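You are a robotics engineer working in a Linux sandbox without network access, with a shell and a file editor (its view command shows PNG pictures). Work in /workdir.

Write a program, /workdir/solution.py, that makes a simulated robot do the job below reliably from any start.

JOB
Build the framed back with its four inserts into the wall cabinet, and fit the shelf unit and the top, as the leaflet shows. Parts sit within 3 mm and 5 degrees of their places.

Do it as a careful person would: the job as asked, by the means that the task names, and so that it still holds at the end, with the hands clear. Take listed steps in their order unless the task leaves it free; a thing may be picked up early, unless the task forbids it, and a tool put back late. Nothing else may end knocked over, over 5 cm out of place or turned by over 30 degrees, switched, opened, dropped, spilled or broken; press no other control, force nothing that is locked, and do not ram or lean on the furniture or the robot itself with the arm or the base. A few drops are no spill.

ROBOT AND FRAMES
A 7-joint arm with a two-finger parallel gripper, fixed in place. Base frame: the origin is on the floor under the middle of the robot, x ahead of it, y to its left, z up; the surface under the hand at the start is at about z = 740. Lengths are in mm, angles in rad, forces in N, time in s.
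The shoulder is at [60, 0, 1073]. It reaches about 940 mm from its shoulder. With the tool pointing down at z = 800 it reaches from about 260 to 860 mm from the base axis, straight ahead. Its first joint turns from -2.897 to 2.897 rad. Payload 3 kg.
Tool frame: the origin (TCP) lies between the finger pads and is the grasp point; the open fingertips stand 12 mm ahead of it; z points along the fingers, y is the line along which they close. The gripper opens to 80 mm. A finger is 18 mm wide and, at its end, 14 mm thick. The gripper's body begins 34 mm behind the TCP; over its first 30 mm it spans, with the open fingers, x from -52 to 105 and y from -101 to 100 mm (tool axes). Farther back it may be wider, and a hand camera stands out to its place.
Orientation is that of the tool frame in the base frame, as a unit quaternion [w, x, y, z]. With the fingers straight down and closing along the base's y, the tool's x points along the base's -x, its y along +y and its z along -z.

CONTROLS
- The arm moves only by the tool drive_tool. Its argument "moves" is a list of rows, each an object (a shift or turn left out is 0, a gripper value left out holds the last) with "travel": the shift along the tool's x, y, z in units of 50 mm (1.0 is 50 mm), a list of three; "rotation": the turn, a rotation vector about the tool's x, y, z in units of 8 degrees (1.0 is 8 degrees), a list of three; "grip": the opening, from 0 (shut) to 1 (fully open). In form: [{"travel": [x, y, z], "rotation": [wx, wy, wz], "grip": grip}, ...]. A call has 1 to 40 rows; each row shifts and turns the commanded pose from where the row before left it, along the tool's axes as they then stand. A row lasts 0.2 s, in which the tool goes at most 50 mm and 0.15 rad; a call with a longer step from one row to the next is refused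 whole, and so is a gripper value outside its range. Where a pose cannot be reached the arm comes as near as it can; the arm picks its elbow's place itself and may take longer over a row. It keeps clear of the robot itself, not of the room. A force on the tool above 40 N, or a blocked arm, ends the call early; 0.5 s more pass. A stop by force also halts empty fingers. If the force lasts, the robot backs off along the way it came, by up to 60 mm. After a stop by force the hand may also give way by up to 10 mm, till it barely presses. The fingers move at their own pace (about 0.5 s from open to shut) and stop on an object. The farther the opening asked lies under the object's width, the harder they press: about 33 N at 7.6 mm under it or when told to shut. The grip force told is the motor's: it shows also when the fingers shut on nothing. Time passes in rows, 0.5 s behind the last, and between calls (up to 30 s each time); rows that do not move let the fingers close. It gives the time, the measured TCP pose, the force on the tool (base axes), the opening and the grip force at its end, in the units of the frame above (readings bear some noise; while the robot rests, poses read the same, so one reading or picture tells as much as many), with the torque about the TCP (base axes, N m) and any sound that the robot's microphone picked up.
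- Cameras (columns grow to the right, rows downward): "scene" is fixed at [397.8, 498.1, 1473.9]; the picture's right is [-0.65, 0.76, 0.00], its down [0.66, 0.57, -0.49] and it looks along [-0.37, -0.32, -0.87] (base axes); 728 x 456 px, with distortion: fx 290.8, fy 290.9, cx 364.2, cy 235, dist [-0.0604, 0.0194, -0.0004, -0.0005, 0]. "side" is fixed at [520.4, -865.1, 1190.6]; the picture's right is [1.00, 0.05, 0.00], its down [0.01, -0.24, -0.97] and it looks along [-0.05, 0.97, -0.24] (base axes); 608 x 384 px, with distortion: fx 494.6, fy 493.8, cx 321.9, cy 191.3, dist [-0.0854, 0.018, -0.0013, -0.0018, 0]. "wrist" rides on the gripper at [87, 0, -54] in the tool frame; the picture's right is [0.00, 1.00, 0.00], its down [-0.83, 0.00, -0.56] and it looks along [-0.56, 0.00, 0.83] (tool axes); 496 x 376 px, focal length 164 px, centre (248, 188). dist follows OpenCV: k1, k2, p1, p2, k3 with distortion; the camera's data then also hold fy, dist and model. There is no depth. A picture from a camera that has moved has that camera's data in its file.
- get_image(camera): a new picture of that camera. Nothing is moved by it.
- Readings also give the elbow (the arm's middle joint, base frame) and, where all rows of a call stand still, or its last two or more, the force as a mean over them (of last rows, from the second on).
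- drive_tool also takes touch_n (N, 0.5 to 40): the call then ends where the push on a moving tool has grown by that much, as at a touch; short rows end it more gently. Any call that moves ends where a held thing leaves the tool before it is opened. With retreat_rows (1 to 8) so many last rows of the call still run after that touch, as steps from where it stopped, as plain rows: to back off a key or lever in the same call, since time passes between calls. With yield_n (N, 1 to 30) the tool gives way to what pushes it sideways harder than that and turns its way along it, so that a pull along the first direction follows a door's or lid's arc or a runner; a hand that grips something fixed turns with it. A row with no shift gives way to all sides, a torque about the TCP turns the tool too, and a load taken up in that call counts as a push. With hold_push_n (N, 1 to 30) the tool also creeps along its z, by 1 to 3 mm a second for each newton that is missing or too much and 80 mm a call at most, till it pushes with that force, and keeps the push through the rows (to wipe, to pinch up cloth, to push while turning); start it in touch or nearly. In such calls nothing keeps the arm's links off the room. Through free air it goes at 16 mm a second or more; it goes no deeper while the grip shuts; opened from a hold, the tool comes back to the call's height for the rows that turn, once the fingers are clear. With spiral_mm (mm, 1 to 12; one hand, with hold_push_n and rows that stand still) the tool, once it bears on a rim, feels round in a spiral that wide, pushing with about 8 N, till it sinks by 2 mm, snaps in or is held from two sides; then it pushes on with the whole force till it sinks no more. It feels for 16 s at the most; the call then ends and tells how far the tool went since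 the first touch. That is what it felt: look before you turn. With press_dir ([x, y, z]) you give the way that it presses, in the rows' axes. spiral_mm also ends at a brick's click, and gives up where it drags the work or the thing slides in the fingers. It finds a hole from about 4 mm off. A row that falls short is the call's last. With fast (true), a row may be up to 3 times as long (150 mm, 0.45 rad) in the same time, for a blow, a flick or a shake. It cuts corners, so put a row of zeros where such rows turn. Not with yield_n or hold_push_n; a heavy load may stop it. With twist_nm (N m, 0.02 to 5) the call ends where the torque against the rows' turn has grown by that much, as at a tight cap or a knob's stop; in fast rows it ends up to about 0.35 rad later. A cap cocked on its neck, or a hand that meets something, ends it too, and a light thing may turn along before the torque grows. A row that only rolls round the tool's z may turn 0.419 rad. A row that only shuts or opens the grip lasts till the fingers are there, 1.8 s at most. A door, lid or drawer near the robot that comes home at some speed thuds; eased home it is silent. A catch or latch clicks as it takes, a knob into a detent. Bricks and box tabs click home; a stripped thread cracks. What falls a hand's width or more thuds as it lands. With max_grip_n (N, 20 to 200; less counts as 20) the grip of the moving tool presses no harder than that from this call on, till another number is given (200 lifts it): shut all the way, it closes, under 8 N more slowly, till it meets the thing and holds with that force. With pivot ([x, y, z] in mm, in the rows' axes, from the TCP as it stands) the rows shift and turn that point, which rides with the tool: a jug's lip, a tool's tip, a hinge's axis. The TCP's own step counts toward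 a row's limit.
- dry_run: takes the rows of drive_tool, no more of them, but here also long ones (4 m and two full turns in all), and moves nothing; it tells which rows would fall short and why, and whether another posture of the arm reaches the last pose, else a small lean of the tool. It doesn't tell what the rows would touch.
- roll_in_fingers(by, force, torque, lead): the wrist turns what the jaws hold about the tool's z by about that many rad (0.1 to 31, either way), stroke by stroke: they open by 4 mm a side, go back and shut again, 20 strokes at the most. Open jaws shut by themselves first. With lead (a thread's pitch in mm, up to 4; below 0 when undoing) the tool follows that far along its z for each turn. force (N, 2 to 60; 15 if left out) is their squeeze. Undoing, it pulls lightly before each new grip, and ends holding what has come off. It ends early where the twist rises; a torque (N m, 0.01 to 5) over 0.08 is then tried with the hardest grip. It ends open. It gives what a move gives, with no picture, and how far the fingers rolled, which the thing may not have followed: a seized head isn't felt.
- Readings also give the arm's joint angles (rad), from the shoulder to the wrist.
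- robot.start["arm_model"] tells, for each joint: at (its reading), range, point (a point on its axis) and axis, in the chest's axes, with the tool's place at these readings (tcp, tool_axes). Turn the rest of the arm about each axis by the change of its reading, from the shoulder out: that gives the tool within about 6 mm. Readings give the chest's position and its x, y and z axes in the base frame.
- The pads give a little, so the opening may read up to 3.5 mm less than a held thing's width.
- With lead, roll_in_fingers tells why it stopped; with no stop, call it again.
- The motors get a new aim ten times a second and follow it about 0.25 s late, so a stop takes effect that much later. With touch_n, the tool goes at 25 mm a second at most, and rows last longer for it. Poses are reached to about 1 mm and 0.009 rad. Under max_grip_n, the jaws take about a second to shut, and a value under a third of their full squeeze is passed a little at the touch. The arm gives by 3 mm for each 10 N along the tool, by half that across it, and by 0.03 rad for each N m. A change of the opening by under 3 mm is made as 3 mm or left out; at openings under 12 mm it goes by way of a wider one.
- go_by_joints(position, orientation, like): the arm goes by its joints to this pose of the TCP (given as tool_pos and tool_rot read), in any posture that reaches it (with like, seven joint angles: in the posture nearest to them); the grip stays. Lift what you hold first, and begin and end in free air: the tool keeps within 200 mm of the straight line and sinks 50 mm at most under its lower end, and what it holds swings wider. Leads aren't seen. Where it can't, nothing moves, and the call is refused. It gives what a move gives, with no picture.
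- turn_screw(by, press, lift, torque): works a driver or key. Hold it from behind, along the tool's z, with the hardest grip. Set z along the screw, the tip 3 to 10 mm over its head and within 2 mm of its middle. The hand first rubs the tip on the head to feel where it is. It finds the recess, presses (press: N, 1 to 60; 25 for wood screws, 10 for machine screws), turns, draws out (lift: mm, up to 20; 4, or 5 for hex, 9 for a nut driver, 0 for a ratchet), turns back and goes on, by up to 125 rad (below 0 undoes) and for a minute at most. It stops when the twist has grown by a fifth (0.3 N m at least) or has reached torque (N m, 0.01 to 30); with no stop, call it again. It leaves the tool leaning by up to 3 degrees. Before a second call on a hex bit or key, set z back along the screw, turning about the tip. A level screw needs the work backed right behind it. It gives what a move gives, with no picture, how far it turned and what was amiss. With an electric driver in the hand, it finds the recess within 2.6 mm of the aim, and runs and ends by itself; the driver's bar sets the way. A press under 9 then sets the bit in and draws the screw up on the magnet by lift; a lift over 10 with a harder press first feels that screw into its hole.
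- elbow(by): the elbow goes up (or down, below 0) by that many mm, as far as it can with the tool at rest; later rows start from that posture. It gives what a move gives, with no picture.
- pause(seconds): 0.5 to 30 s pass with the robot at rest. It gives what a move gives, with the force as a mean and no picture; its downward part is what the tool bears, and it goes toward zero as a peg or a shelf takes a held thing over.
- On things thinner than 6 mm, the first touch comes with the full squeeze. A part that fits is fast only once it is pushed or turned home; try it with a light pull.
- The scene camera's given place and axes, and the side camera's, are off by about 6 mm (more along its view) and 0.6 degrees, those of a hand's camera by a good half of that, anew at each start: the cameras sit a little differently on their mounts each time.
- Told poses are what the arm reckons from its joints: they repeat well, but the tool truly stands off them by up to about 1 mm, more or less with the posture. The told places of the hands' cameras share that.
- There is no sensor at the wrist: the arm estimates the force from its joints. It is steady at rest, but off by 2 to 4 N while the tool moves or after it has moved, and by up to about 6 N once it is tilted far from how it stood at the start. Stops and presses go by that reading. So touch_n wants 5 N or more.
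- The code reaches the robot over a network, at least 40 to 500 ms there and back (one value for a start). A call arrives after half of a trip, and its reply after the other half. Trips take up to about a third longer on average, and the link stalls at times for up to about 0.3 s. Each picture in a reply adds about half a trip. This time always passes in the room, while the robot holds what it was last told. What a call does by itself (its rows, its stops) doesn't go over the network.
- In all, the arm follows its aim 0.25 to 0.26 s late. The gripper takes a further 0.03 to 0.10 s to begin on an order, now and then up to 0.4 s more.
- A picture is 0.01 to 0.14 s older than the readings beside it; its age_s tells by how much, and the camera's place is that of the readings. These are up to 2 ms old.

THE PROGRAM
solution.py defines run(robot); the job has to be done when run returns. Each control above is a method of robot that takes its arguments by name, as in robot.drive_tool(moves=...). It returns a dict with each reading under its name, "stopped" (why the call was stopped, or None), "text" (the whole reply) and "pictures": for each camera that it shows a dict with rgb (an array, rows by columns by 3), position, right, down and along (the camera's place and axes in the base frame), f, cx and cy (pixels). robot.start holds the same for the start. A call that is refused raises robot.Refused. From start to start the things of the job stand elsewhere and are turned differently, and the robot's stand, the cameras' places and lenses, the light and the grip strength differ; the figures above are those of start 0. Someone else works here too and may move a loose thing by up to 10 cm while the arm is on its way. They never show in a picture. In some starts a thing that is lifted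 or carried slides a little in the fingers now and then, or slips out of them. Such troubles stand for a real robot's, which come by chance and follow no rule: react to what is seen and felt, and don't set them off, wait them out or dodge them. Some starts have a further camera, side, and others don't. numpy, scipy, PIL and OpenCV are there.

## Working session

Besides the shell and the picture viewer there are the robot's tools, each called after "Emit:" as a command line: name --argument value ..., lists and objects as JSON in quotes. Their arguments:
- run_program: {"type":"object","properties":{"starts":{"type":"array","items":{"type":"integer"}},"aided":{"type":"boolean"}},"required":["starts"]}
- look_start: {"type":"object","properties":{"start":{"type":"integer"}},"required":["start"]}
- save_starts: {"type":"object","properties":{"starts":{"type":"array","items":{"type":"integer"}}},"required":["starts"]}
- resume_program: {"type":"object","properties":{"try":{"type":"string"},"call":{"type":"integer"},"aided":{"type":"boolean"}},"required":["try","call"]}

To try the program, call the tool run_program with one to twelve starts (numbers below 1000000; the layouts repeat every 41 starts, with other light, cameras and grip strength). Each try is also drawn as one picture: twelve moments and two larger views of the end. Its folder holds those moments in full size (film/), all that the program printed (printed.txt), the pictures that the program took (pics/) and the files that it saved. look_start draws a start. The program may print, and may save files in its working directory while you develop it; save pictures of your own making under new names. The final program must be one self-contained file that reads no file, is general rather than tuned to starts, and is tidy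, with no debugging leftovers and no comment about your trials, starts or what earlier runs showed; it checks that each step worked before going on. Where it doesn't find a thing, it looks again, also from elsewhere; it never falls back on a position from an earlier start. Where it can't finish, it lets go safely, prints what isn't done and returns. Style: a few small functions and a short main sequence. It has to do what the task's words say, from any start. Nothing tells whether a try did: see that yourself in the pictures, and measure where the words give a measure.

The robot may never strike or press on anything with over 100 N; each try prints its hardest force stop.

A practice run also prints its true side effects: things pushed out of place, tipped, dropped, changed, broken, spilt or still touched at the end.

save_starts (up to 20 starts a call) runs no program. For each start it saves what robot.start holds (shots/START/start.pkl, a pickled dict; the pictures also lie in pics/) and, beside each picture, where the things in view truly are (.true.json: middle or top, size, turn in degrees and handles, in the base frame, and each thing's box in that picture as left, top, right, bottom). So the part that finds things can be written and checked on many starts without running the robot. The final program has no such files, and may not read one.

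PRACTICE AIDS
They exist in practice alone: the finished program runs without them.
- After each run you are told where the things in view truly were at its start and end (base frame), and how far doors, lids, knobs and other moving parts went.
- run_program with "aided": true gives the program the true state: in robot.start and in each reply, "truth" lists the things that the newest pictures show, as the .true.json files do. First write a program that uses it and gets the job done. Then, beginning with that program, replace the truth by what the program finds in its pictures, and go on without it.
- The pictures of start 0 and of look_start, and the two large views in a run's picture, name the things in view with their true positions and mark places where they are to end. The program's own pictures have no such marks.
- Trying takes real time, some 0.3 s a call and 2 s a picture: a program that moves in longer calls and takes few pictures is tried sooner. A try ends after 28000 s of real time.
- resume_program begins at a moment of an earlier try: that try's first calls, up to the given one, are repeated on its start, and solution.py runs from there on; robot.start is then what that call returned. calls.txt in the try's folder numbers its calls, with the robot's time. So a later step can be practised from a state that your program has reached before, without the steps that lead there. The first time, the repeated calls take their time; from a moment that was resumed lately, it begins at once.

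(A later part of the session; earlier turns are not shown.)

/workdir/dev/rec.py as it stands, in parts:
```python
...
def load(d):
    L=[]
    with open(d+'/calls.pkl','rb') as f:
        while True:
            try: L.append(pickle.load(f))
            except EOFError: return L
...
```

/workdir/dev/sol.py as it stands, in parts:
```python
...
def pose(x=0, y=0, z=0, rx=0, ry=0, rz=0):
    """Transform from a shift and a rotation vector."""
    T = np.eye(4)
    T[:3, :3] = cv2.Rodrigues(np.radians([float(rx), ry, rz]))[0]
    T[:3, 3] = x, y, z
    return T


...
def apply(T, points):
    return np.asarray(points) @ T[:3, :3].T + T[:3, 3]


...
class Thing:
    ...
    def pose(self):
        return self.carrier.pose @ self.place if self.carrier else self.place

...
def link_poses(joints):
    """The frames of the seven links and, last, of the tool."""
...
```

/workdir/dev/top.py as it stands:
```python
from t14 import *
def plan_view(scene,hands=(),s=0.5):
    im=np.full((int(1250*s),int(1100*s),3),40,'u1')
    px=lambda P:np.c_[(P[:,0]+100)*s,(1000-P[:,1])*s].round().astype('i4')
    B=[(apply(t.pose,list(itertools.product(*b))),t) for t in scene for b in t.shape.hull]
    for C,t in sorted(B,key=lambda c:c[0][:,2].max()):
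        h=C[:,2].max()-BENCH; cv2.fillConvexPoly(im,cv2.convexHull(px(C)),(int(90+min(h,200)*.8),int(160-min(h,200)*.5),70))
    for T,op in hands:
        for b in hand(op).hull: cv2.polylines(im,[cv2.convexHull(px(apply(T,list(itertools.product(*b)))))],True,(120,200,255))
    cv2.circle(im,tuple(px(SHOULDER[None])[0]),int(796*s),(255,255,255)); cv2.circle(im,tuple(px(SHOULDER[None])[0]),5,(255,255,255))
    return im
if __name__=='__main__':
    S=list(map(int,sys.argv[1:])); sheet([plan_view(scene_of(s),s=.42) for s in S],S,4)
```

Emit:
run_program --starts '[4100,4103,4108,4109,4112,4117,4122,4125,4126,4131,4132,4137]'

```text
start 4100: the program ran to its end; ended at 409 s after 260 calls; force stops 0; side effects: none; picture: runs/055_start4100/film.png
truly, at the start (base frame, mm): 
truly, at the end (base frame, mm): 
! practice drop behind
! dropped bottom rail at [363.35 194.63 822.28] home [329.53 429.77 754.07]
! found again bottom rail [  -0.06   46.94   20.29   -3.02  125.71 -125.9 ] [-0. -1. -0.]
! measured bottom rail [   1.64   17.09   20.2     3.16 -125.98 -125.74] [ 0.  1. -0.]
! stood up bottom rail 2
! stood up bottom rail 0
! stopped
real 554 s, waiting 426 s, 260 calls

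start 4103: the program ran to its end; ended at 569 s after 351 calls; force stops 0; side effects: none; picture: runs/055_start4103/film.png
truly, at the start (base frame, mm): 
truly, at the end (base frame, mm): 
! practice drop behind
! dropped bottom rail at [404.05 200.45 975.3 ] home [385.71 438.86 754.31]
! found again bottom rail [  4.11 -48.39  20.66 -89.77  -0.91   0.86] [ 0. -1.  0.]
! measured bottom rail [  3.3  -18.29  20.22  89.74   0.82   1.01] [0.   1.   0.01]
! stood up bottom rail 2
! found again bottom rail [ 104.03 -147.53   -7.16    1.12    1.02  -90.21] [ 0. -1. -0.]
! measured bottom rail [ 104.02 -148.13   22.86 -126.31  126.83    1.45] [0. 1. 0.]
! stood up bottom rail 2
! mistaken
! stood up bottom rail 0
! stopped
real 741 s, waiting 587 s, 351 calls

start 4108: the program ran to its end; ended at 586 s after 263 calls; force stops 0; side effects: wc rail low on the floor; picture: runs/055_start4108/film.png
truly, at the start (base frame, mm): 
truly, at the end (base frame, mm): 
! practice drop behind
! dropped bottom rail at [334.4  250.75 842.22] home [294.79 488.23 754.75]
! found again bottom rail [  -0.75   47.19   21.66   -7.51 -124.55  122.71] [ 0.   -1.   -0.01]
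! measured bottom rail [ -4.45  17.46  20.59   7.72 123.99 123.38] [ 0.    1.   -0.01]
! stood up bottom rail 3
! dropped bottom rail at [135.91 287.04 927.28] home [270.14 276.8  885.61]
Not done, as the bottom rail is not found. Still to fit: bottom rail, stile, stile, muntin, insert, insert, middle rail, shelf unit, muntin, insert, insert, top rail, top.
! end
real 689 s, waiting 479 s, 263 calls

start 4109: the program ran to its end; ended at 444 s after 250 calls; force stops 0; side effects: none; picture: runs/055_start4109/film.png
truly, at the start (base frame, mm): 
truly, at the end (base frame, mm): 
! practice drop behind
! dropped bottom rail at [337.9  309.46 982.87] home [275.   304.32 753.95]
! found again bottom rail [  -1.98  -68.32   21.03  -12.26 -121.54  121.41] [-0. -1.  0.]
! measured bottom rail [ -7.51 -97.59  20.74  11.89 121.22 121.29] [ 0.  1. -0.]
! stood up bottom rail 2
! stood up bottom rail 0
! stopped
real 556 s, waiting 424 s, 250 calls

start 4112: the program ran to its end; ended at 383 s after 198 calls; force stops 0; side effects: wc rail low is still touched; picture: runs/055_start4112/film.png
truly, at the start (base frame, mm): 
truly, at the end (base frame, mm): 
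! practice drop behind
! dropped bottom rail at [329.32 296.76 871.51] home [267.96 540.76 754.18]
! found again bottom rail [  5.15 -20.68  22.75  94.31  -8.41  -7.59] [ 0.    1.   -0.08]
! measured bottom rail [  5.53 -20.79  20.67  90.18  -7.82  -8.14] [-0.    1.   -0.01]
! stood up bottom rail 3
Not done, as the arm was stopped: the held thing left the tool; the commanded pose is now the measured one. Still to fit: bottom rail, stile, stile, muntin, insert, insert, middle rail, shelf unit, muntin, insert, insert, top rail, top.
! end
real 502 s, waiting 343 s, 198 calls

start 4117: the program ran to its end; ended at 467 s after 287 calls; force stops 0; side effects: none; picture: runs/055_start4117/film.png
truly, at the start (base frame, mm): 
truly, at the end (base frame, mm): 
! practice drop behind
! dropped bottom rail at [419.44 257.01 875.73] home [355.9  497.68 755.2 ]
! found again bottom rail [-4.04 44.78 22.34 89.85 -6.1  -6.32] [-0.  1. -0.]
! measured bottom rail [ -7.76  15.34  21.5  -89.17   6.35  -6.05] [-0.   -1.    0.01]
! stood up bottom rail 3
! stood up bottom rail 0
! stopped
real 611 s, waiting 457 s, 287 calls

start 4122: the program ran to its end; ended at 540 s after 280 calls; force stops 0; side effects: none; picture: runs/055_start4122/film.png
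truly, at the start (base frame, mm): 
truly, at the end (base frame, mm): 
! practice drop behind
! dropped bottom rail at [439.12   9.37 815.47] home [390.69  37.37 754.7 ]
! found again bottom rail [  -1.78   -4.36    6.47    0.24 -127.11 -127.2 ] [-0.  1.  0.]
! measured bottom rail [-1.34 25.55  5.87 90.02  0.2   0.09] [0. 1. 0.]
! stood up bottom rail 3
! stood up bottom rail 0
! stopped
real 696 s, waiting 537 s, 280 calls

start 4125: the program ran to its end; ended at 239 s after 146 calls; force stops 0; side effects: none; picture: runs/055_start4125/film.png
truly, at the start (base frame, mm): wall cabinet carcass middle [425.0, 257.0, 847.0], turned -55.0 degrees; long rail middle [324.0, 477.0, 755.0], turned 57.0 degrees; long rail middle [243.0, 501.0, 755.0], turned 41.0 degrees; tenoned rail middle [165.0, 651.0, 754.0], turned -141.0 degrees; long stile middle [190.0, 546.0, 828.0], turned 135.0 degrees; short muntin middle [113.0, 470.0, 785.0], turned -45.0 degrees; long stile middle [228.0, 584.0, 828.0], turned -45.0 degrees; short muntin middle [151.0, 508.0, 785.0], turned -45.0 degrees; cherry insert middle [659.0, 133.0, 777.0], turned -45.0 degrees; cherry insert middle [624.0, 98.0, 777.0], turned -45.0 degrees; cherry insert middle [588.0, 62.0, 777.0], turned -45.0 degrees; cherry insert middle [553.0, 27.0, 777.0], turned -45.0 degrees; shelf unit middle [774.0, 293.0, 788.0], turned 48.0 degrees; cabinet top board middle [591.0, 427.0, 759.0], turned -49.0 degrees
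truly, at the end (base frame, mm): wall cabinet carcass middle [434.0, 261.0, 847.0], turned -54.0 degrees; long rail middle [398.0, 234.0, 762.0], turned 126.0 degrees; long rail middle [243.0, 501.0, 755.0], turned 41.0 degrees; tenoned rail middle [165.0, 651.0, 754.0], turned -141.0 degrees; long stile middle [190.0, 546.0, 828.0], turned 135.0 degrees; short muntin middle [113.0, 470.0, 785.0], turned -45.0 degrees; long stile middle [228.0, 584.0, 828.0], turned -45.0 degrees; short muntin middle [151.0, 508.0, 785.0], turned -45.0 degrees; cherry insert middle [659.0, 133.0, 777.0], turned -45.0 degrees; cherry insert middle [624.0, 98.0, 777.0], turned -45.0 degrees; cherry insert middle [588.0, 62.0, 777.0], turned -45.0 degrees; cherry insert middle [553.0, 27.0, 777.0], turned -45.0 degrees; shelf unit middle [774.0, 293.0, 788.0], turned 48.0 degrees; cabinet top board middle [591.0, 427.0, 759.0], turned -49.0 degrees; split insert middle [813.0, 287.0, 742.0], turned -45.0 degrees
! practice drop behind
! dropped bottom rail at [368.69 219.14 830.13] home [324.03 476.39 754.81]
! found again bottom rail [  1.91  -4.76  14.72   0.16  -0.21 175.69] [ 0. -0.  1.]
! stopped
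real 352 s, waiting 250 s, 146 calls

start 4126: the program ran to its end; ended at 476 s after 268 calls; force stops 0; side effects: none; picture: runs/055_start4126/film.png
truly, at the start (base frame, mm): 
truly, at the end (base frame, mm): 
! practice drop behind
! dropped bottom rail at [383.76 262.3  948.05] home [357.82 502.26 753.71]
! found again bottom rail [  -0.19  -38.42   20.28    1.18 -126.83 -126.98] [0. 1. 0.]
! measured bottom rail [  -0.75   -8.46   19.17   -0.89  125.95 -127.61] [ 0.   -1.    0.01]
! stood up bottom rail 2
! stood up bottom rail 0
! stopped
real 646 s, waiting 500 s, 268 calls

start 4131: the program ran to its end; ended at 544 s after 282 calls; force stops 0; side effects: none; picture: runs/055_start4131/film.png
truly, at the start (base frame, mm): wall cabinet carcass middle [384.0, 394.0, 847.0], turned -41.0 degrees; long rail middle [294.0, 584.0, 755.0], turned 41.0 degrees; long rail middle [206.0, 638.0, 755.0], turned 49.0 degrees; tenoned rail middle [234.0, 593.0, 754.0], turned 49.0 degrees; long stile middle [154.0, 652.0, 828.0], turned 135.0 degrees; short muntin middle [78.0, 576.0, 785.0], turned -45.0 degrees; long stile middle [192.0, 690.0, 828.0], turned -45.0 degrees; short muntin middle [116.0, 614.0, 785.0], turned -45.0 degrees; cherry insert middle [624.0, 239.0, 777.0], turned -45.0 degrees; cherry insert middle [588.0, 204.0, 777.0], turned -45.0 degrees; cherry insert middle [553.0, 168.0, 777.0], turned -45.0 degrees; cherry insert middle [518.0, 133.0, 777.0], turned -45.0 degrees; shelf unit middle [695.0, 303.0, 788.0], turned 98.0 degrees; cabinet top board middle [528.0, 513.0, 759.0], turned -45.0 degrees
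truly, at the end (base frame, mm): wall cabinet carcass middle [385.0, 394.0, 847.0], turned -41.0 degrees; long rail middle [355.0, 359.0, 762.0], turned 139.0 degrees; long rail middle [206.0, 638.0, 755.0], turned 49.0 degrees; tenoned rail middle [234.0, 593.0, 754.0], turned 49.0 degrees; long stile middle [154.0, 652.0, 828.0], turned 135.0 degrees; short muntin middle [78.0, 576.0, 785.0], turned -45.0 degrees; long stile middle [192.0, 690.0, 828.0], turned -45.0 degrees; short muntin middle [116.0, 614.0, 785.0], turned -45.0 degrees; cherry insert middle [624.0, 239.0, 777.0], turned -45.0 degrees; cherry insert middle [588.0, 204.0, 777.0], turned -45.0 degrees; cherry insert middle [553.0, 168.0, 777.0], turned -45.0 degrees; cherry insert middle [518.0, 133.0, 777.0], turned -45.0 degrees; shelf unit middle [695.0, 303.0, 788.0], turned 98.0 degrees; cabinet top board middle [528.0, 513.0, 759.0], turned -45.0 degrees
! practice drop behind
! dropped bottom rail at [336.3  344.   813.01] home [390.88 525.23 754.54]
! found again bottom rail [ -1.59 -43.08  21.26 -90.12  -0.1    0.13] [-0. -1.  0.]
! measured bottom rail [  -1.49  -13.49   20.8    -0.1   127.14 -127.35] [-0. -1. -0.]
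! stood up bottom rail 2
! stood up bottom rail 0
! stopped
real 743 s, waiting 566 s, 282 calls

start 4132: the program ran to its end; ended at 472 s after 288 calls; force stops 0; side effects: none; picture: runs/055_start4132/film.png
truly, at the start (base frame, mm): wall cabinet carcass middle [259.0, 401.0, 847.0], turned -48.0 degrees; long rail middle [-33.0, 503.0, 755.0], turned 136.0 degrees; long rail middle [176.0, 606.0, 755.0], turned 45.0 degrees; tenoned rail middle [82.0, 619.0, 754.0], turned 35.0 degrees; long stile middle [13.0, 652.0, 828.0], turned 135.0 degrees; short muntin middle [-64.0, 576.0, 785.0], turned -45.0 degrees; long stile middle [51.0, 690.0, 828.0], turned -45.0 degrees; short muntin middle [-25.0, 614.0, 785.0], turned -45.0 degrees; cherry insert middle [482.0, 239.0, 777.0], turned -45.0 degrees; cherry insert middle [447.0, 204.0, 777.0], turned -45.0 degrees; cherry insert middle [412.0, 168.0, 777.0], turned -45.0 degrees; cherry insert middle [376.0, 133.0, 777.0], turned -45.0 degrees; shelf unit middle [653.0, 387.0, 788.0], turned 73.0 degrees; cabinet top board middle [395.0, 507.0, 759.0], turned -39.0 degrees
truly, at the end (base frame, mm): wall cabinet carcass middle [260.0, 401.0, 847.0], turned -48.0 degrees; long rail middle [225.0, 370.0, 762.0], turned -48.0 degrees; long rail middle [176.0, 606.0, 755.0], turned 45.0 degrees; tenoned rail middle [82.0, 619.0, 754.0], turned 35.0 degrees; long stile middle [13.0, 652.0, 828.0], turned 135.0 degrees; short muntin middle [-64.0, 576.0, 785.0], turned -45.0 degrees; long stile middle [51.0, 690.0, 828.0], turned -45.0 degrees; short muntin middle [-25.0, 614.0, 785.0], turned -45.0 degrees; cherry insert middle [482.0, 239.0, 777.0], turned -45.0 degrees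; cherry insert middle [447.0, 204.0, 777.0], turned -45.0 degrees; cherry insert middle [412.0, 168.0, 777.0], turned -45.0 degrees; cherry insert middle [376.0, 133.0, 777.0], turned -45.0 degrees; shelf unit middle [653.0, 387.0, 788.0], turned 73.0 degrees; cabinet top board middle [395.0, 507.0, 759.0], turned -39.0 degrees
! practice drop behind
! dropped bottom rail at [207.32 357.2  905.83] home [-32.73 502.98 754.88]
! found again bottom rail [ -1.67 -45.07  20.51 -87.55   5.91  -6.72] [ 0.   -1.    0.04]
! measured bottom rail [   2.49  -15.38   21.19   -8.97 -123.66  122.78] [-0.   -1.   -0.01]
! stood up bottom rail 2
! stood up bottom rail 0
! stopped
real 600 s, waiting 479 s, 288 calls

start 4137: the program ran to its end; ended at 404 s after 181 calls; force stops 0; side effects: none; picture: runs/055_start4137/film.png
truly, at the start (base frame, mm): wall cabinet carcass middle [378.0, 381.0, 847.0], turned -103.0 degrees; long rail middle [452.0, 778.0, 755.0], turned -164.0 degrees; long rail middle [462.0, 633.0, 755.0], turned -2.0 degrees; tenoned rail middle [424.0, 581.0, 754.0], turned 3.0 degrees; long stile middle [420.0, 702.0, 828.0], turned 90.0 degrees; short muntin middle [312.0, 702.0, 785.0], turned -90.0 degrees; long stile middle [474.0, 702.0, 828.0], turned -90.0 degrees; short muntin middle [366.0, 702.0, 785.0], turned -90.0 degrees; cherry insert middle [460.0, 78.0, 777.0], turned -90.0 degrees; cherry insert middle [410.0, 78.0, 777.0], turned -90.0 degrees; cherry insert middle [360.0, 78.0, 777.0], turned -90.0 degrees; cherry insert middle [310.0, 78.0, 777.0], turned -90.0 degrees; shelf unit middle [564.0, 63.0, 788.0], turned -86.0 degrees; cabinet top board middle [597.0, 338.0, 759.0], turned -91.0 degrees
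truly, at the end (base frame, mm): wall cabinet carcass middle [378.0, 381.0, 847.0], turned -103.0 degrees; long rail middle [282.0, 403.0, 746.0], turned 76.0 degrees; long rail middle [462.0, 633.0, 755.0], turned -2.0 degrees; tenoned rail middle [424.0, 581.0, 754.0], turned 3.0 degrees; long stile middle [420.0, 702.0, 828.0], turned 90.0 degrees; short muntin middle [312.0, 702.0, 785.0], turned -90.0 degrees; long stile middle [474.0, 702.0, 828.0], turned -90.0 degrees; short muntin middle [366.0, 702.0, 785.0], turned -90.0 degrees; cherry insert middle [460.0, 78.0, 777.0], turned -90.0 degrees; cherry insert middle [410.0, 78.0, 777.0], turned -90.0 degrees; cherry insert middle [360.0, 78.0, 777.0], turned -90.0 degrees; cherry insert middle [310.0, 78.0, 777.0], turned -90.0 degrees; shelf unit middle [564.0, 63.0, 788.0], turned -86.0 degrees; cabinet top board middle [597.0, 338.0, 759.0], turned -91.0 degrees
! rake bottom rail [322.83 739.67 782.38] [-0.  0. -1.] [-115.55  -32.37   -0.  ] True
! practice drop behind
! dropped bottom rail at [313.14 397.23 851.8 ] home [277.26 725.28 755.6 ]
! found again bottom rail [ -1.67  15.61  22.36 -90.     2.38  -2.68] [ 0. -1. -0.]
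! measured bottom rail [ -1.25  15.42  21.39 -89.98   2.41  -2.66] [ 0. -1.  0.]
Not done, as the hand cannot get at the bottom rail. Still to fit: bottom rail, stile, stile, muntin, insert, insert, middle rail, shelf unit, muntin, insert, insert, top rail, top.
! end
real 624 s, waiting 307 s, 181 calls
```

```bash
cd /workdir && for s in 4108 4112; do echo == $s; awk '/stood up bottom rail 3/{f=1} f' runs/055_start$s/log.txt | cut -c1-190 | head -56; done
```

```text
== 4108
! stood up bottom rail 3
   shift bottom rail -1.2 [-128.     -0.    -22.    127.28    0.    127.28] [0. 0. 0. 0. 0. 0.] [  0.    -6.34  71.41 -25.    -0.    -0.  ] 0.5
  #174 drive t=390.8 p=[348.5, 253.2, 1056.5] F=[-0.3, 2.5, 0.9] T=[-0.01, -0.05, -0.02] w=16.6 
   travel 29 2 [0, 0]
  #175 go_by t=393.0 p=[336.1, 227.3, 1075.6] F=[-0.3, 1.3, 1.1] T=[0.27, 0.01, 0.21] w=16.6 
  #176 go_by t=395.1 p=[322.1, 202.6, 1086.6] F=[1.1, 0.2, 1.1] T=[-0.02, -0.02, -0.2] w=16.6 
  #177 go_by t=397.1 p=[306.5, 184.0, 1085.5] F=[0.4, 0.4, 0.4] T=[0.23, 0.22, -0.02] w=16.6 
  #178 go_by t=399.1 p=[286.6, 175.7, 1075.1] F=[1.2, -0.3, -0.5] T=[0.25, -0.25, -0.09] w=16.6 
  #179 go_by t=401.2 p=[260.9, 180.3, 1055.3] F=[1.3, 1.7, -0.4] T=[-0.07, -0.14, -0.09] w=16.6 
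  #181 picture
   travel 40 2 [0, 0]
  #182 go_by t=405.2 p=[278.6, 191.2, 1077.1] F=[-1.6, 1.6, 0.8] T=[-0.1, -0.18, 0.02] w=16.6 
  #183 go_by t=407.1 p=[294.9, 207.9, 1093.3] F=[0.1, 0.0, 2.9] T=[-0.01, -0.2, -0.13] w=16.6 
  #184 go_by t=409.1 p=[309.7, 230.5, 1103.8] F=[-0.1, -1.8, 0.9] T=[0.4, -0.04, -0.1] w=16.6 
  #186 picture
   slid 0 35.0 35.0
   watch [('carcass', 0.82), ('top', 0.83)]
   far fit 0.90 [-0.45  1.17 -1.15  0.35 -0.   -0.04]
  #187 drive t=414.4 p=[310.9, 230.4, 1053.6] F=[-1.6, 0.6, 1.0] T=[0.07, -0.38, -0.07] w=16.6 
  #189 picture
   near fit 0.92 [-0.07  0.19 -0.02  0.03  0.01 -0.01]
   groove 7.3
  #190 drive t=419.2 p=[310.9, 230.4, 1013.2] F=[-0.6, -0.4, 1.9] T=[0.2, -0.33, -0.09] w=16.6 
  #191 drive t=420.5 p=[310.9, 230.4, 1013.4] F=[-0.6, -0.2, 1.8] T=[0.18, -0.31, -0.09] w=11.9 
   gripped 11.9 [-0.28  0.4   0.09 -0.05  0.01 -0.03]
  #192 drive t=421.7 p=[310.8, 230.5, 1014.5] F=[-0.6, -0.5, 1.4] T=[0.17, -0.27, -0.14] w=11.9 
  #193 drive t=425.6 p=[267.4, 285.5, 1013.5] F=[-0.8, -0.3, 1.3] T=[0.3, -0.36, -0.15] w=11.9 
  #194 drive t=427.0 p=[267.3, 285.5, 1013.5] F=[-1.0, -0.2, 1.3] T=[0.3, -0.36, -0.15] w=36.0 
  #195 drive t=428.9 p=[267.0, 285.5, 1059.1] F=[-0.3, -1.6, 0.8] T=[0.35, -0.25, -0.15] w=36.0 
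  #196 drive t=430.2 p=[267.4, 285.8, 1109.1] F=[-1.2, 1.0, 0.8] T=[0.22, -0.5, -0.1] w=36.0 
   hold bottom rail 4.1 [-128.    0.  -22.    0.   42.    0.] [0. 0. 0. 0. 0. 0.]
  #197 drive t=432.2 p=[267.2, 285.8, 1108.8] F=[-1.3, 0.9, 1.0] T=[0.23, -0.51, -0.1] w=16.9 
   travel 40 2 [0, 0]
  #198 go_by t=434.2 p=[252.0, 243.0, 1094.9] F=[1.3, 0.5, 0.8] T=[0.22, -0.01, -0.09] w=16.9 
  #199 go_by t=436.2 p=[228.0, 222.3, 1055.7] F=[-0.2, 0.6, 0.4] T=[0.24, -0.1, 0.01] w=16.9 
  #201 picture
   travel 40 2 [60, 0]
  #202 drive t=440.2 p=[227.8, 221.6, 1115.7] F=[-0.3, 2.4, 1.6] T=[-0.07, -0.19, -0.06] w=16.9 
  #203 go_by t=442.3 p=[235.7, 230.1, 1108.9] F=[0.1, 1.2, 2.4] T=[0.05, -0.15, -0.09] w=16.9 
  #204 go_by t=444.4 p=[245.3, 240.2, 1104.5] F=[0.0, 2.3, 1.1] T=[-0.1, -0.19, 0.08] w=16.9 
  #205 go_by t=446.6 p=[254.3, 252.5, 1100.7] F=[-0.8, -0.9, 2.2] T=[0.06, -0.17, 0.18] w=16.9 
  #206 go_by t=448.8 p=[262.1, 267.7, 1100.9] F=[1.4, -0.4, 0.8] T=[0.08, 0.02, -0.09] w=16.9 
  #207 go_by t=451.0 p=[266.6, 285.4, 1103.8] F=[-1.3, 1.4, 1.6] T=[0.06, -0.3, 0.06] w=16.9 
  #209 picture
   slid 0 47.7 47.7
   watch [('carcass', 0.77), ('bottom rail', 0.92)]
   far fit 0.83 [ 0.17 -0.04 -1.2  -0.62  0.09  0.04]
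  #210 drive t=456.1 p=[267.9, 283.4, 1053.3] F=[-0.2, 1.7, 2.3] T=[0.15, -0.08, 0.01] w=16.9 
  #212 picture
   near fit 0.96 [-0.22 -0.06 -0.24  0.01  0.04  0.02]
   groove 80.4
  #213 drive t=460.9 p=[268.4, 283.4, 1013.6] F=[-0.1, 0.3, 2.6] T=[0.26, 0.07, 0.01] w=16.9 
  #214 drive t=462.3 p=[268.3, 283.4, 1013.7] F=[-0.2, 0.3, 2.6] T=[0.25, 0.07, 0.02] w=11.9 
   gripped 11.9 [-0.24  0.06  0.12  0.    0.04 -0.2 ]
  #215 drive t=464.4 p=[268.4, 282.6, 1043.4] F=[0.5, 0.6, -1.2] T=[0.0, -0.19, -0.3] w=11.9 
  #216 drive t=465.7 p=[268.0, 282.5, 1104.1] F=[0.8, -0.1, -1.4] T=[0.04, -0.02, 0.06] w=11.9 
== 4112
! stood up bottom rail 3
   shift bottom rail -1.2 [-128.     -0.    -22.    127.28    0.    127.28] [0. 0. 0. 0. 0. 0.] [  0.   -41.34  36.41 -25.     0.    -0.  ] 0.5
  #141 drive t=280.1 p=[343.4, 298.8, 1057.3] F=[1.2, -0.1, 0.5] T=[0.44, -0.01, 0.04] w=16.5 
   travel 11 3 [0, 0]
  #142 go_by t=283.3 p=[339.2, 298.8, 1092.4] F=[0.0, -0.6, 0.2] T=[0.36, -0.01, 0.0] w=16.5 
  #143 go_by t=285.3 p=[333.3, 295.2, 1128.8] F=[0.7, 1.8, 0.2] T=[-0.11, 0.09, 0.1] w=16.5 
  #144 go_by t=287.2 p=[326.2, 289.3, 1165.3] F=[1.0, -0.4, -0.1] T=[0.2, 0.06, 0.04] w=16.5 
  #145 go_by t=289.2 p=[315.8, 281.3, 1199.7] F=[-0.1, 1.3, 0.1] T=[-0.05, 0.04, 0.01] w=16.5 
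  #146 go_by t=291.2 p=[258.6, 218.8, 985.7] F=[0.1, 1.3, 0.6] T=[0.11, -0.06, 0.22] w=16.5 
  #148 picture
   travel 11 3 [0, 0]
  #149 go_by t=295.3 p=[316.1, 281.1, 1199.9] F=[0.0, 1.5, -0.3] T=[-0.09, -0.17, -0.01] w=16.5 
  #150 go_by t=297.3 p=[313.0, 278.0, 1151.5] F=[-0.1, 1.0, -0.5] T=[0.06, -0.04, 0.23] w=16.5 
  #151 go_by t=299.3 p=[306.0, 272.0, 1103.7] F=[0.9, 0.7, -0.6] T=[-0.01, 0.08, 0.21] w=16.5 
  #153 picture
   slid 1 25.0 25.0
   watch [('carcass', 0.82), ('top', 0.88), ('bottom rail', 0.88)]
   far fit 0.87 [-0.39  0.71  1.14 -0.15  0.1  -0.05]
  #154 drive t=303.9 p=[305.7, 272.9, 1053.5] F=[1.5, 0.6, 1.7] T=[0.15, 0.16, 0.1] w=16.5 
  #156 picture
   near fit 0.91 [-0.01 -0.06 -0.06 -0.26  0.04 -0.04]
   groove 7.6
  #157 drive t=307.9 p=[306.0, 272.7, 1013.8] F=[0.5, 0.5, 0.6] T=[0.08, 0.08, 0.3] w=16.5 
  #158 drive t=308.8 p=[305.9, 272.7, 1013.9] F=[0.7, 0.0, 0.3] T=[0.18, 0.09, 0.33] w=12.0 
   gripped 12.0 [ 0.27 -0.34 -0.25 -0.23 -0.17  0.27]
  #159 drive t=309.7 p=[306.0, 272.7, 1013.9] F=[0.7, 0.0, 0.3] T=[0.2, 0.1, 0.33] w=12.0 
  #160 drive t=312.4 p=[258.9, 274.9, 1013.9] F=[1.2, 0.0, 1.0] T=[0.11, 0.11, 0.08] w=12.0 
  #161 drive t=313.6 p=[259.0, 274.9, 1013.9] F=[1.0, 0.0, 1.0] T=[0.1, 0.14, 0.08] w=36.0 
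  #162 drive t=315.1 p=[259.4, 275.0, 1043.7] F=[-0.5, 0.3, -0.3] T=[0.1, -0.04, 0.02] w=36.0 
  #163 drive t=316.2 p=[258.8, 274.6, 1094.3] F=[1.3, 0.2, -0.7] T=[0.11, 0.04, 0.14] w=36.0 
   hold bottom rail 3.8 [-128.    0.  -22.    0.   42.    0.] [0. 0. 0. 0. 0. 0.]
  #164 drive t=318.0 p=[258.8, 274.5, 1093.9] F=[1.3, 0.1, -0.5] T=[0.1, 0.01, 0.14] w=17.0 
   travel 30 2 [0, 0]
  #165 go_by t=319.8 p=[242.8, 279.4, 1084.7] F=[0.1, 0.9, 0.8] T=[0.03, 0.04, 0.09] w=17.0 
  #166 go_by t=321.5 p=[227.0, 282.8, 1075.2] F=[-1.6, 0.5, -0.2] T=[0.18, -0.2, 0.15] w=17.0 
  #167 go_by t=323.3 p=[210.6, 286.0, 1064.9] F=[-1.5, 1.1, 1.0] T=[0.1, -0.15, 0.09] w=17.0 
  #168 go_by t=325.0 p=[194.3, 287.9, 1055.0] F=[-0.4, -0.2, -0.7] T=[0.15, -0.01, 0.11] w=17.0 
  #170 picture
   travel 29 2 [0, 0]
  #171 go_by t=328.7 p=[192.5, 286.4, 1058.5] F=[0.5, 1.4, 0.1] T=[-0.03, 0.17, 0.19] w=17.0 
  #172 go_by t=330.5 p=[196.0, 283.9, 1061.8] F=[0.9, 0.3, 0.0] T=[0.22, 0.04, 0.04] w=17.0 
  #173 go_by t=332.4 p=[204.0, 279.7, 1065.8] F=[0.8, 1.2, -0.4] T=[0.12, -0.04, 0.04] w=17.0 
  #174 go_by t=334.3 p=[215.3, 277.0, 1070.9] F=[-0.9, 0.1, 0.8] T=[0.17, -0.14, 0.28] w=17.0 
  #175 go_by t=336.4 p=[228.8, 275.1, 1079.1] F=[-0.6, -1.4, 0.1] T=[0.39, -0.07, 0.25] w=17.0 
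  #176 go_by t=338.3 p=[243.5, 273.9, 1089.2] F=[-0.9, 0.8, 1.3] T=[0.17, -0.16, 0.15] w=17.0 
  #177 go_by t=340.2 p=[258.9, 275.1, 1103.3] F=[-1.1, 0.5, 1.0] T=[0.24, -0.18, 0.16] w=17.0 
  #179 picture
   slid 1 43.8 43.8
   watch [('carcass', 0.83), ('bottom rail', 0.92)]
   far fit 0.90 [-0.75  1.08 -1.2  -0.39 -0.05  0.14]
  #180 drive t=344.9 p=[260.6, 274.3, 1052.7] F=[0.0, 0.8, 0.3] T=[0.07, -0.03, 0.24] w=17.0 
  #182 picture
   near fit 0.96 [ 0.86 -0.06 -0.05 -0.03  0.01  0.05]
   groove 51.5
  #183 drive t=348.9 p=[260.9, 274.3, 1014.4] F=[-0.6, 0.6, 1.8] T=[0.45, -0.11, 0.27] w=17.0 
  #184 drive t=350.0 p=[260.9, 274.3, 1014.6] F=[0.6, 0.2, 2.6] T=[0.5, -0.07, 0.12] w=12.0 
```

```bash
cd /workdir && awk '/#215 /{f=1} f' runs/055_start4108/log.txt | cut -c1-190 | head -14;  awk '/#184 /{f=1} f' runs/055_start4112/log.txt | cut -c1-230 | head -40
```

```text
  #215 drive t=464.4 p=[268.4, 282.6, 1043.4] F=[0.5, 0.6, -1.2] T=[0.0, -0.19, -0.3] w=11.9 
  #216 drive t=465.7 p=[268.0, 282.5, 1104.1] F=[0.8, -0.1, -1.4] T=[0.04, -0.02, 0.06] w=11.9 
   travel 38 2 [0, 100]
  #217 go_by t=468.3 p=[245.6, 265.4, 1056.6] F=[1.5, -0.7, -1.1] T=[0.16, -0.06, 0.01] w=11.9 
  #218 go_by t=470.4 p=[225.8, 258.9, 1021.4] F=[-0.6, 0.4, -0.4] T=[0.13, 0.01, 0.02] w=11.9 
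  #219 go_by t=472.5 p=[216.2, 259.2, 995.2] F=[1.6, 2.4, 1.7] T=[0.15, 0.15, 0.22] w=11.9 
  #220 go_by t=474.6 p=[223.8, 262.4, 976.1] F=[5.8, 6.9, 0.9] T=[0.54, -1.0, 1.06] w=19.1 
  #221 go_by t=476.6 p=[248.9, 255.0, 958.9] F=[24.4, 3.6, 0.6] T=[0.43, -2.56, 4.28] w=48.6 
  #222 go_by t=478.4 p=[255.3, 243.4, 944.5] F=[1.6, 0.4, 1.2] T=[0.16, 0.0, -0.03] w=0.0 the held thing left the tool; the commanded pose is now the 
! dropped bottom rail at [135.91 287.04 927.28] home [270.14 276.8  885.61]
  #223 drive t=479.8 p=[255.0, 243.4, 1004.5] F=[-0.1, -0.1, -0.3] T=[0.18, -0.25, -0.24] w=0.0 
   travel 40 2 [0, 0]
  #224 go_by t=481.9 p=[156.9, 367.6, 1060.1] F=[0.4, -2.9, -0.9] T=[0.61, -0.19, -0.1] w=0.0 
  #226 picture
  #184 drive t=350.0 p=[260.9, 274.3, 1014.6] F=[0.6, 0.2, 2.6] T=[0.5, -0.07, 0.12] w=12.0 
   gripped 12.0 [-0.83  0.1  -0.35  0.13  0.14 -0.21]
  #185 drive t=351.9 p=[260.7, 273.5, 1043.9] F=[0.0, 0.3, 0.1] T=[0.15, -0.07, 0.09] w=12.0 
  #186 drive t=353.1 p=[260.5, 273.5, 1104.1] F=[-0.2, 0.6, 0.3] T=[0.2, -0.05, 0.05] w=12.0 
   travel 32 2 [0, 100]
  #187 go_by t=355.2 p=[249.0, 251.6, 1060.7] F=[-0.1, -0.2, 1.3] T=[0.36, 0.07, 0.23] w=12.0 
  #188 go_by t=357.1 p=[239.6, 241.0, 1026.6] F=[1.5, 0.1, 0.0] T=[0.28, 0.08, 0.07] w=12.0 
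  #189 go_by t=358.9 p=[238.6, 236.9, 998.9] F=[0.6, -1.6, -0.7] T=[0.37, -0.07, -0.04] w=12.0 
  #190 go_by t=360.9 p=[251.4, 234.6, 976.2] F=[5.0, 2.0, -0.2] T=[0.39, -0.12, 0.53] w=17.0 
  #191 go_by t=362.8 p=[276.8, 222.9, 954.9] F=[6.6, -1.0, -3.9] T=[0.71, -0.78, 1.69] w=36.0 
  #192 go_by t=364.5 p=[295.4, 208.2, 939.1] F=[1.1, 1.5, -1.1] T=[0.03, 0.13, 0.15] w=12.0 the held thing left the tool; the commanded pose is now the 
  #193 drive t=366.6 p=[295.8, 207.6, 1018.0] F=[1.4, 0.4, -2.0] T=[0.13, 0.16, 0.11] w=12.0 
   travel 40 2 [0, 0]
  #194 go_by t=368.8 p=[269.1, 217.9, 1022.1] F=[1.3, 0.0, -0.9] T=[0.28, 0.1, 0.11] w=12.0 
  #195 go_by t=370.9 p=[251.8, 222.4, 1027.6] F=[0.9, 4.0, 0.8] T=[0.05, 0.4, -0.61] w=22.0 
  #196 go_by t=372.7 p=[245.6, 225.9, 1035.3] F=[3.2, 3.5, 4.6] T=[-0.32, 0.83, -0.39] w=33.0 
  #197 go_by t=373.9 p=[245.9, 225.6, 1034.9] F=[1.2, 1.1, -0.3] T=[0.18, -0.05, 0.06] w=0.0 the held thing left the tool; the commanded pose is now the 
  #198 drive t=382.6 p=[245.8, 226.0, 837.6] F=[1.4, -0.3, 1.6] T=[0.29, 0.0, 0.08] w=0.0 
Not done, as the arm was stopped: the held thing left the tool; the commanded pose is now the measured one. Still to fit: bottom rail, stile, stile, muntin, insert, insert, middle rail, shelf unit, muntin, insert, insert, top rail
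== state 198
! end
real 502 s, waiting 343 s, 198 calls
```

View /workdir/runs/055_start4112/film.png

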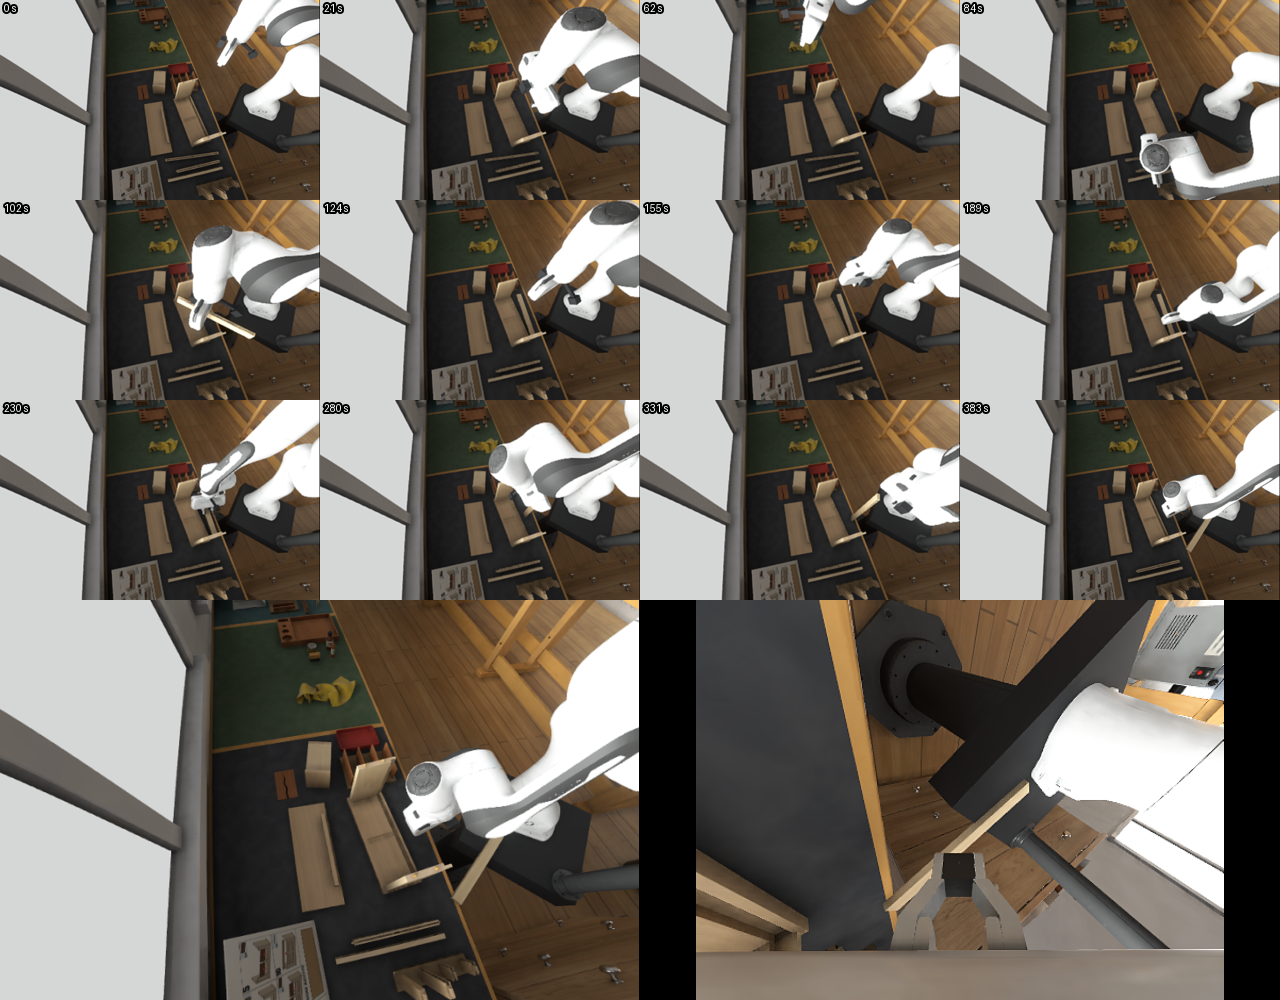

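```bash
cd /workdir/dev && cat > t152.py <<'E'
from rp import *
for run,ns in (('055_start4108',range(216,223)),('055_start4112',range(186,197))):
    L=rec.load('../runs/'+run); grasp=DOWN@pose(-128,0,-22,0,42,0)
    for n in ns:
        r=L[n][2]; q=np.array(r['joint angles']); F=link_poses(q); P=F[-1]@inv(grasp)
        print(run,n,apply(P,[(-146,0,15),(146,0,15)]).round().tolist(),r['gripper_width'],r['wrist_force'],q.round(2))
E
python t152.py; ls ../runs/055_start4112/pics | head -8; ls ../runs/055_start4108/film
```

```text
055_start4108 216 [[269.0, 276.0, 830.0], [270.0, 276.0, 1122.0]] 11.9 [0.8, -0.1, -1.4] [ 1.74 -0.23 -0.49  2.24 -0.51  1.86 -3.62]
055_start4108 217 [[334.0, 270.0, 798.0], [236.0, 259.0, 1073.0]] 11.9 [1.5, -0.7, -1.1] [ 1.52 -0.26 -0.39  2.35 -0.27  1.71 -2.9 ]
055_start4108 218 [[348.0, 166.0, 794.0], [211.0, 262.0, 1033.0]] 11.9 [-0.6, 0.4, -0.4] [ 1.37 -0.28 -0.36  2.46 -0.05  1.57 -2.16]
055_start4108 219 [[239.0, 57.0, 812.0], [208.0, 275.0, 1004.0]] 11.9 [1.6, 2.4, 1.7] [ 1.22 -0.31 -0.33  2.57  0.17  1.42 -1.43]
055_start4108 220 [[70.0, 73.0, 850.0], [231.0, 279.0, 979.0]] 19.1 [5.8, 6.9, 0.9] [ 1.   -0.34 -0.24  2.68  0.39  1.25 -0.72]
055_start4108 221 [[-13.0, 219.0, 889.0], [268.0, 261.0, 957.0]] 48.6 [24.4, 3.6, 0.6] [ 0.76 -0.35 -0.1   2.77  0.58  1.12 -0.05]
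055_start4108 222 [[-0.0, 337.0, 915.0], [274.0, 239.0, 939.0]] 0.0 [1.6, 0.4, 1.2] [ 0.67 -0.34 -0.08  2.81  0.68  1.08  0.41]
055_start4112 186 [[260.0, 268.0, 830.0], [262.0, 267.0, 1122.0]] 12.0 [-0.2, 0.6, 0.3] [ 1.85 -0.3  -0.56  2.29 -0.55  1.87 -3.61]
055_start4112 187 [[341.0, 254.0, 803.0], [240.0, 245.0, 1077.0]] 12.0 [-0.1, -0.2, 1.3] [ 1.55 -0.3  -0.42  2.38 -0.32  1.74 -2.91]
055_start4112 188 [[368.0, 143.0, 805.0], [225.0, 244.0, 1039.0]] 12.0 [1.5, 0.1, 0.0] [ 1.39 -0.3  -0.41  2.46 -0.12  1.61 -2.18]
055_start4112 189 [[268.0, 27.0, 826.0], [230.0, 253.0, 1007.0]] 12.0 [0.6, -1.6, -0.7] [ 1.12 -0.29 -0.3   2.54  0.1   1.48 -1.48]
055_start4112 190 [[100.0, 36.0, 863.0], [259.0, 252.0, 979.0]] 17.0 [5.0, 2.0, -0.2] [ 0.92 -0.29 -0.25  2.63  0.31  1.34 -0.77]
055_start4112 191 [[9.0, 195.0, 905.0], [295.0, 228.0, 952.0]] 36.0 [6.6, -1.0, -3.9] [ 0.62 -0.28 -0.1   2.71  0.53  1.22 -0.1 ]
055_start4112 192 [[50.0, 329.0, 920.0], [312.0, 201.0, 933.0]] 12.0 [1.1, 1.5, -1.1] [ 0.45 -0.27 -0.04  2.77  0.68  1.13  0.34]
055_start4112 193 [[50.0, 327.0, 999.0], [313.0, 201.0, 1012.0]] 12.0 [1.4, 0.4, -2.0] [ 0.43 -0.46 -0.04  2.7   0.6   1.34  0.48]
055_start4112 194 [[18.0, 132.0, 952.0], [286.0, 227.0, 1020.0]] 12.0 [1.3, 0.0, -0.9] [ 0.61 -0.43 -0.08  2.64  0.43  1.42 -0.21]
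055_start4112 195 [[135.0, 9.0, 902.0], [256.0, 241.0, 1031.0]] 22.0 [0.9, 4.0, 0.8] [ 0.88 -0.39 -0.21  2.57  0.24  1.5  -0.87]
055_start4112 196 [[299.0, 22.0, 860.0], [236.0, 240.0, 1043.0]] 33.0 [3.2, 3.5, 4.6] [ 1.08 -0.34 -0.25  2.49  0.05  1.6  -1.57]
000_scene.json
000_scene.png
000_side.json
000_side.png
000_wrist.json
000_wrist.png
004_wrist.json
004_wrist.png
00_0s.png
01_24s.png
02_45s.png
03_89s.png
04_118s.png
05_151s.png
06_198s.png
07_251s.png
08_325s.png
09_391s.png
10_486s.png
11_586s.png
```

View /workdir/runs/055_start4108/film.png

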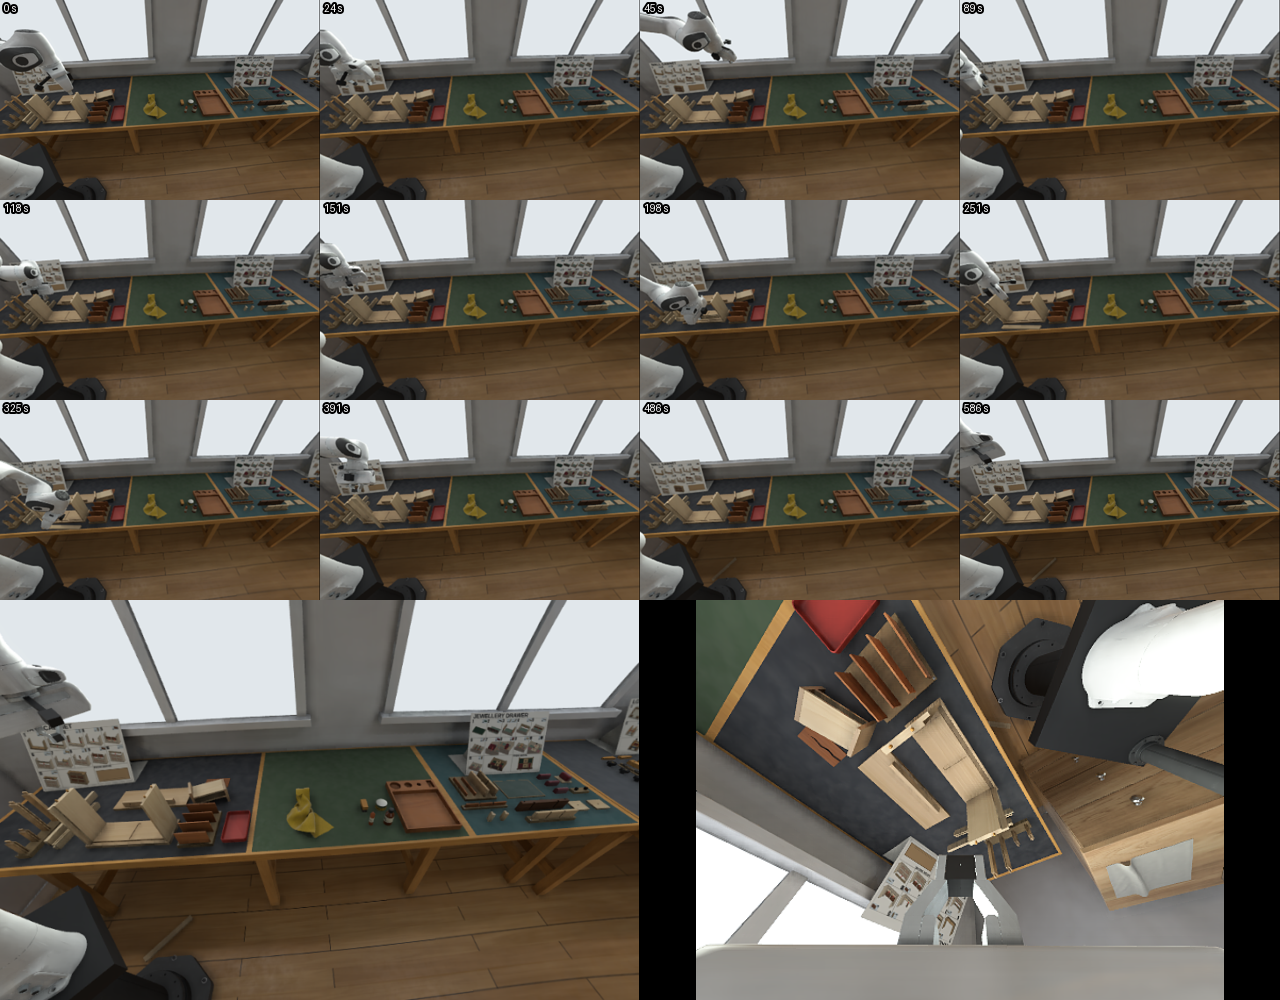

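```bash
cd /workdir && ls runs/055_start4108/pics | tail -20; cat runs/055_start4108/pics/$(ls runs/055_start4108/pics | grep json | tail -1); python - <<'E'
import cv2,glob,numpy as np
fs=sorted(glob.glob('/workdir/runs/055_start4108/pics/*wrist.png'))[-9:]
ims=[cv2.imread(f) for f in fs]
cv2.imwrite('/workdir/tmp/a.png',np.vstack([np.hstack(ims[i:i+3]) for i in (0,3,6)])); print(fs)
E
```

```text
248_wrist.json
248_wrist.png
263_wrist.json
263_wrist.png
268_wrist.json
268_wrist.png
272_wrist.json
272_wrist.png
279_wrist.json
279_wrist.png
283_wrist.json
283_wrist.png
287_wrist.json
287_wrist.png
294_wrist.json
294_wrist.png
298_wrist.json
298_wrist.png
302_wrist.json
302_wrist.png
{"position": [403.4, 104.5, 1192.0], "right": [-0.9842, -0.1771, -0.0026], "down": [-0.1479, 0.8134, 0.5625], "along": [-0.0976, 0.554, -0.8268], "f": 164.0, "cx": 248.0, "cy": 188.0, "age_s": 0.034}['/workdir/runs/055_start4108/pics/263_wrist.png', '/workdir/runs/055_start4108/pics/268_wrist.png', '/workdir/runs/055_start4108/pics/272_wrist.png', '/workdir/runs/055_start4108/pics/279_wrist.png', '/workdir/runs/055_start4108/pics/283_wrist.png', '/workdir/runs/055_start4108/pics/287_wrist.png', '/workdir/runs/055_start4108/pics/294_wrist.png', '/workdir/runs/055_start4108/pics/298_wrist.png', '/workdir/runs/055_start4108/pics/302_wrist.png']
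```

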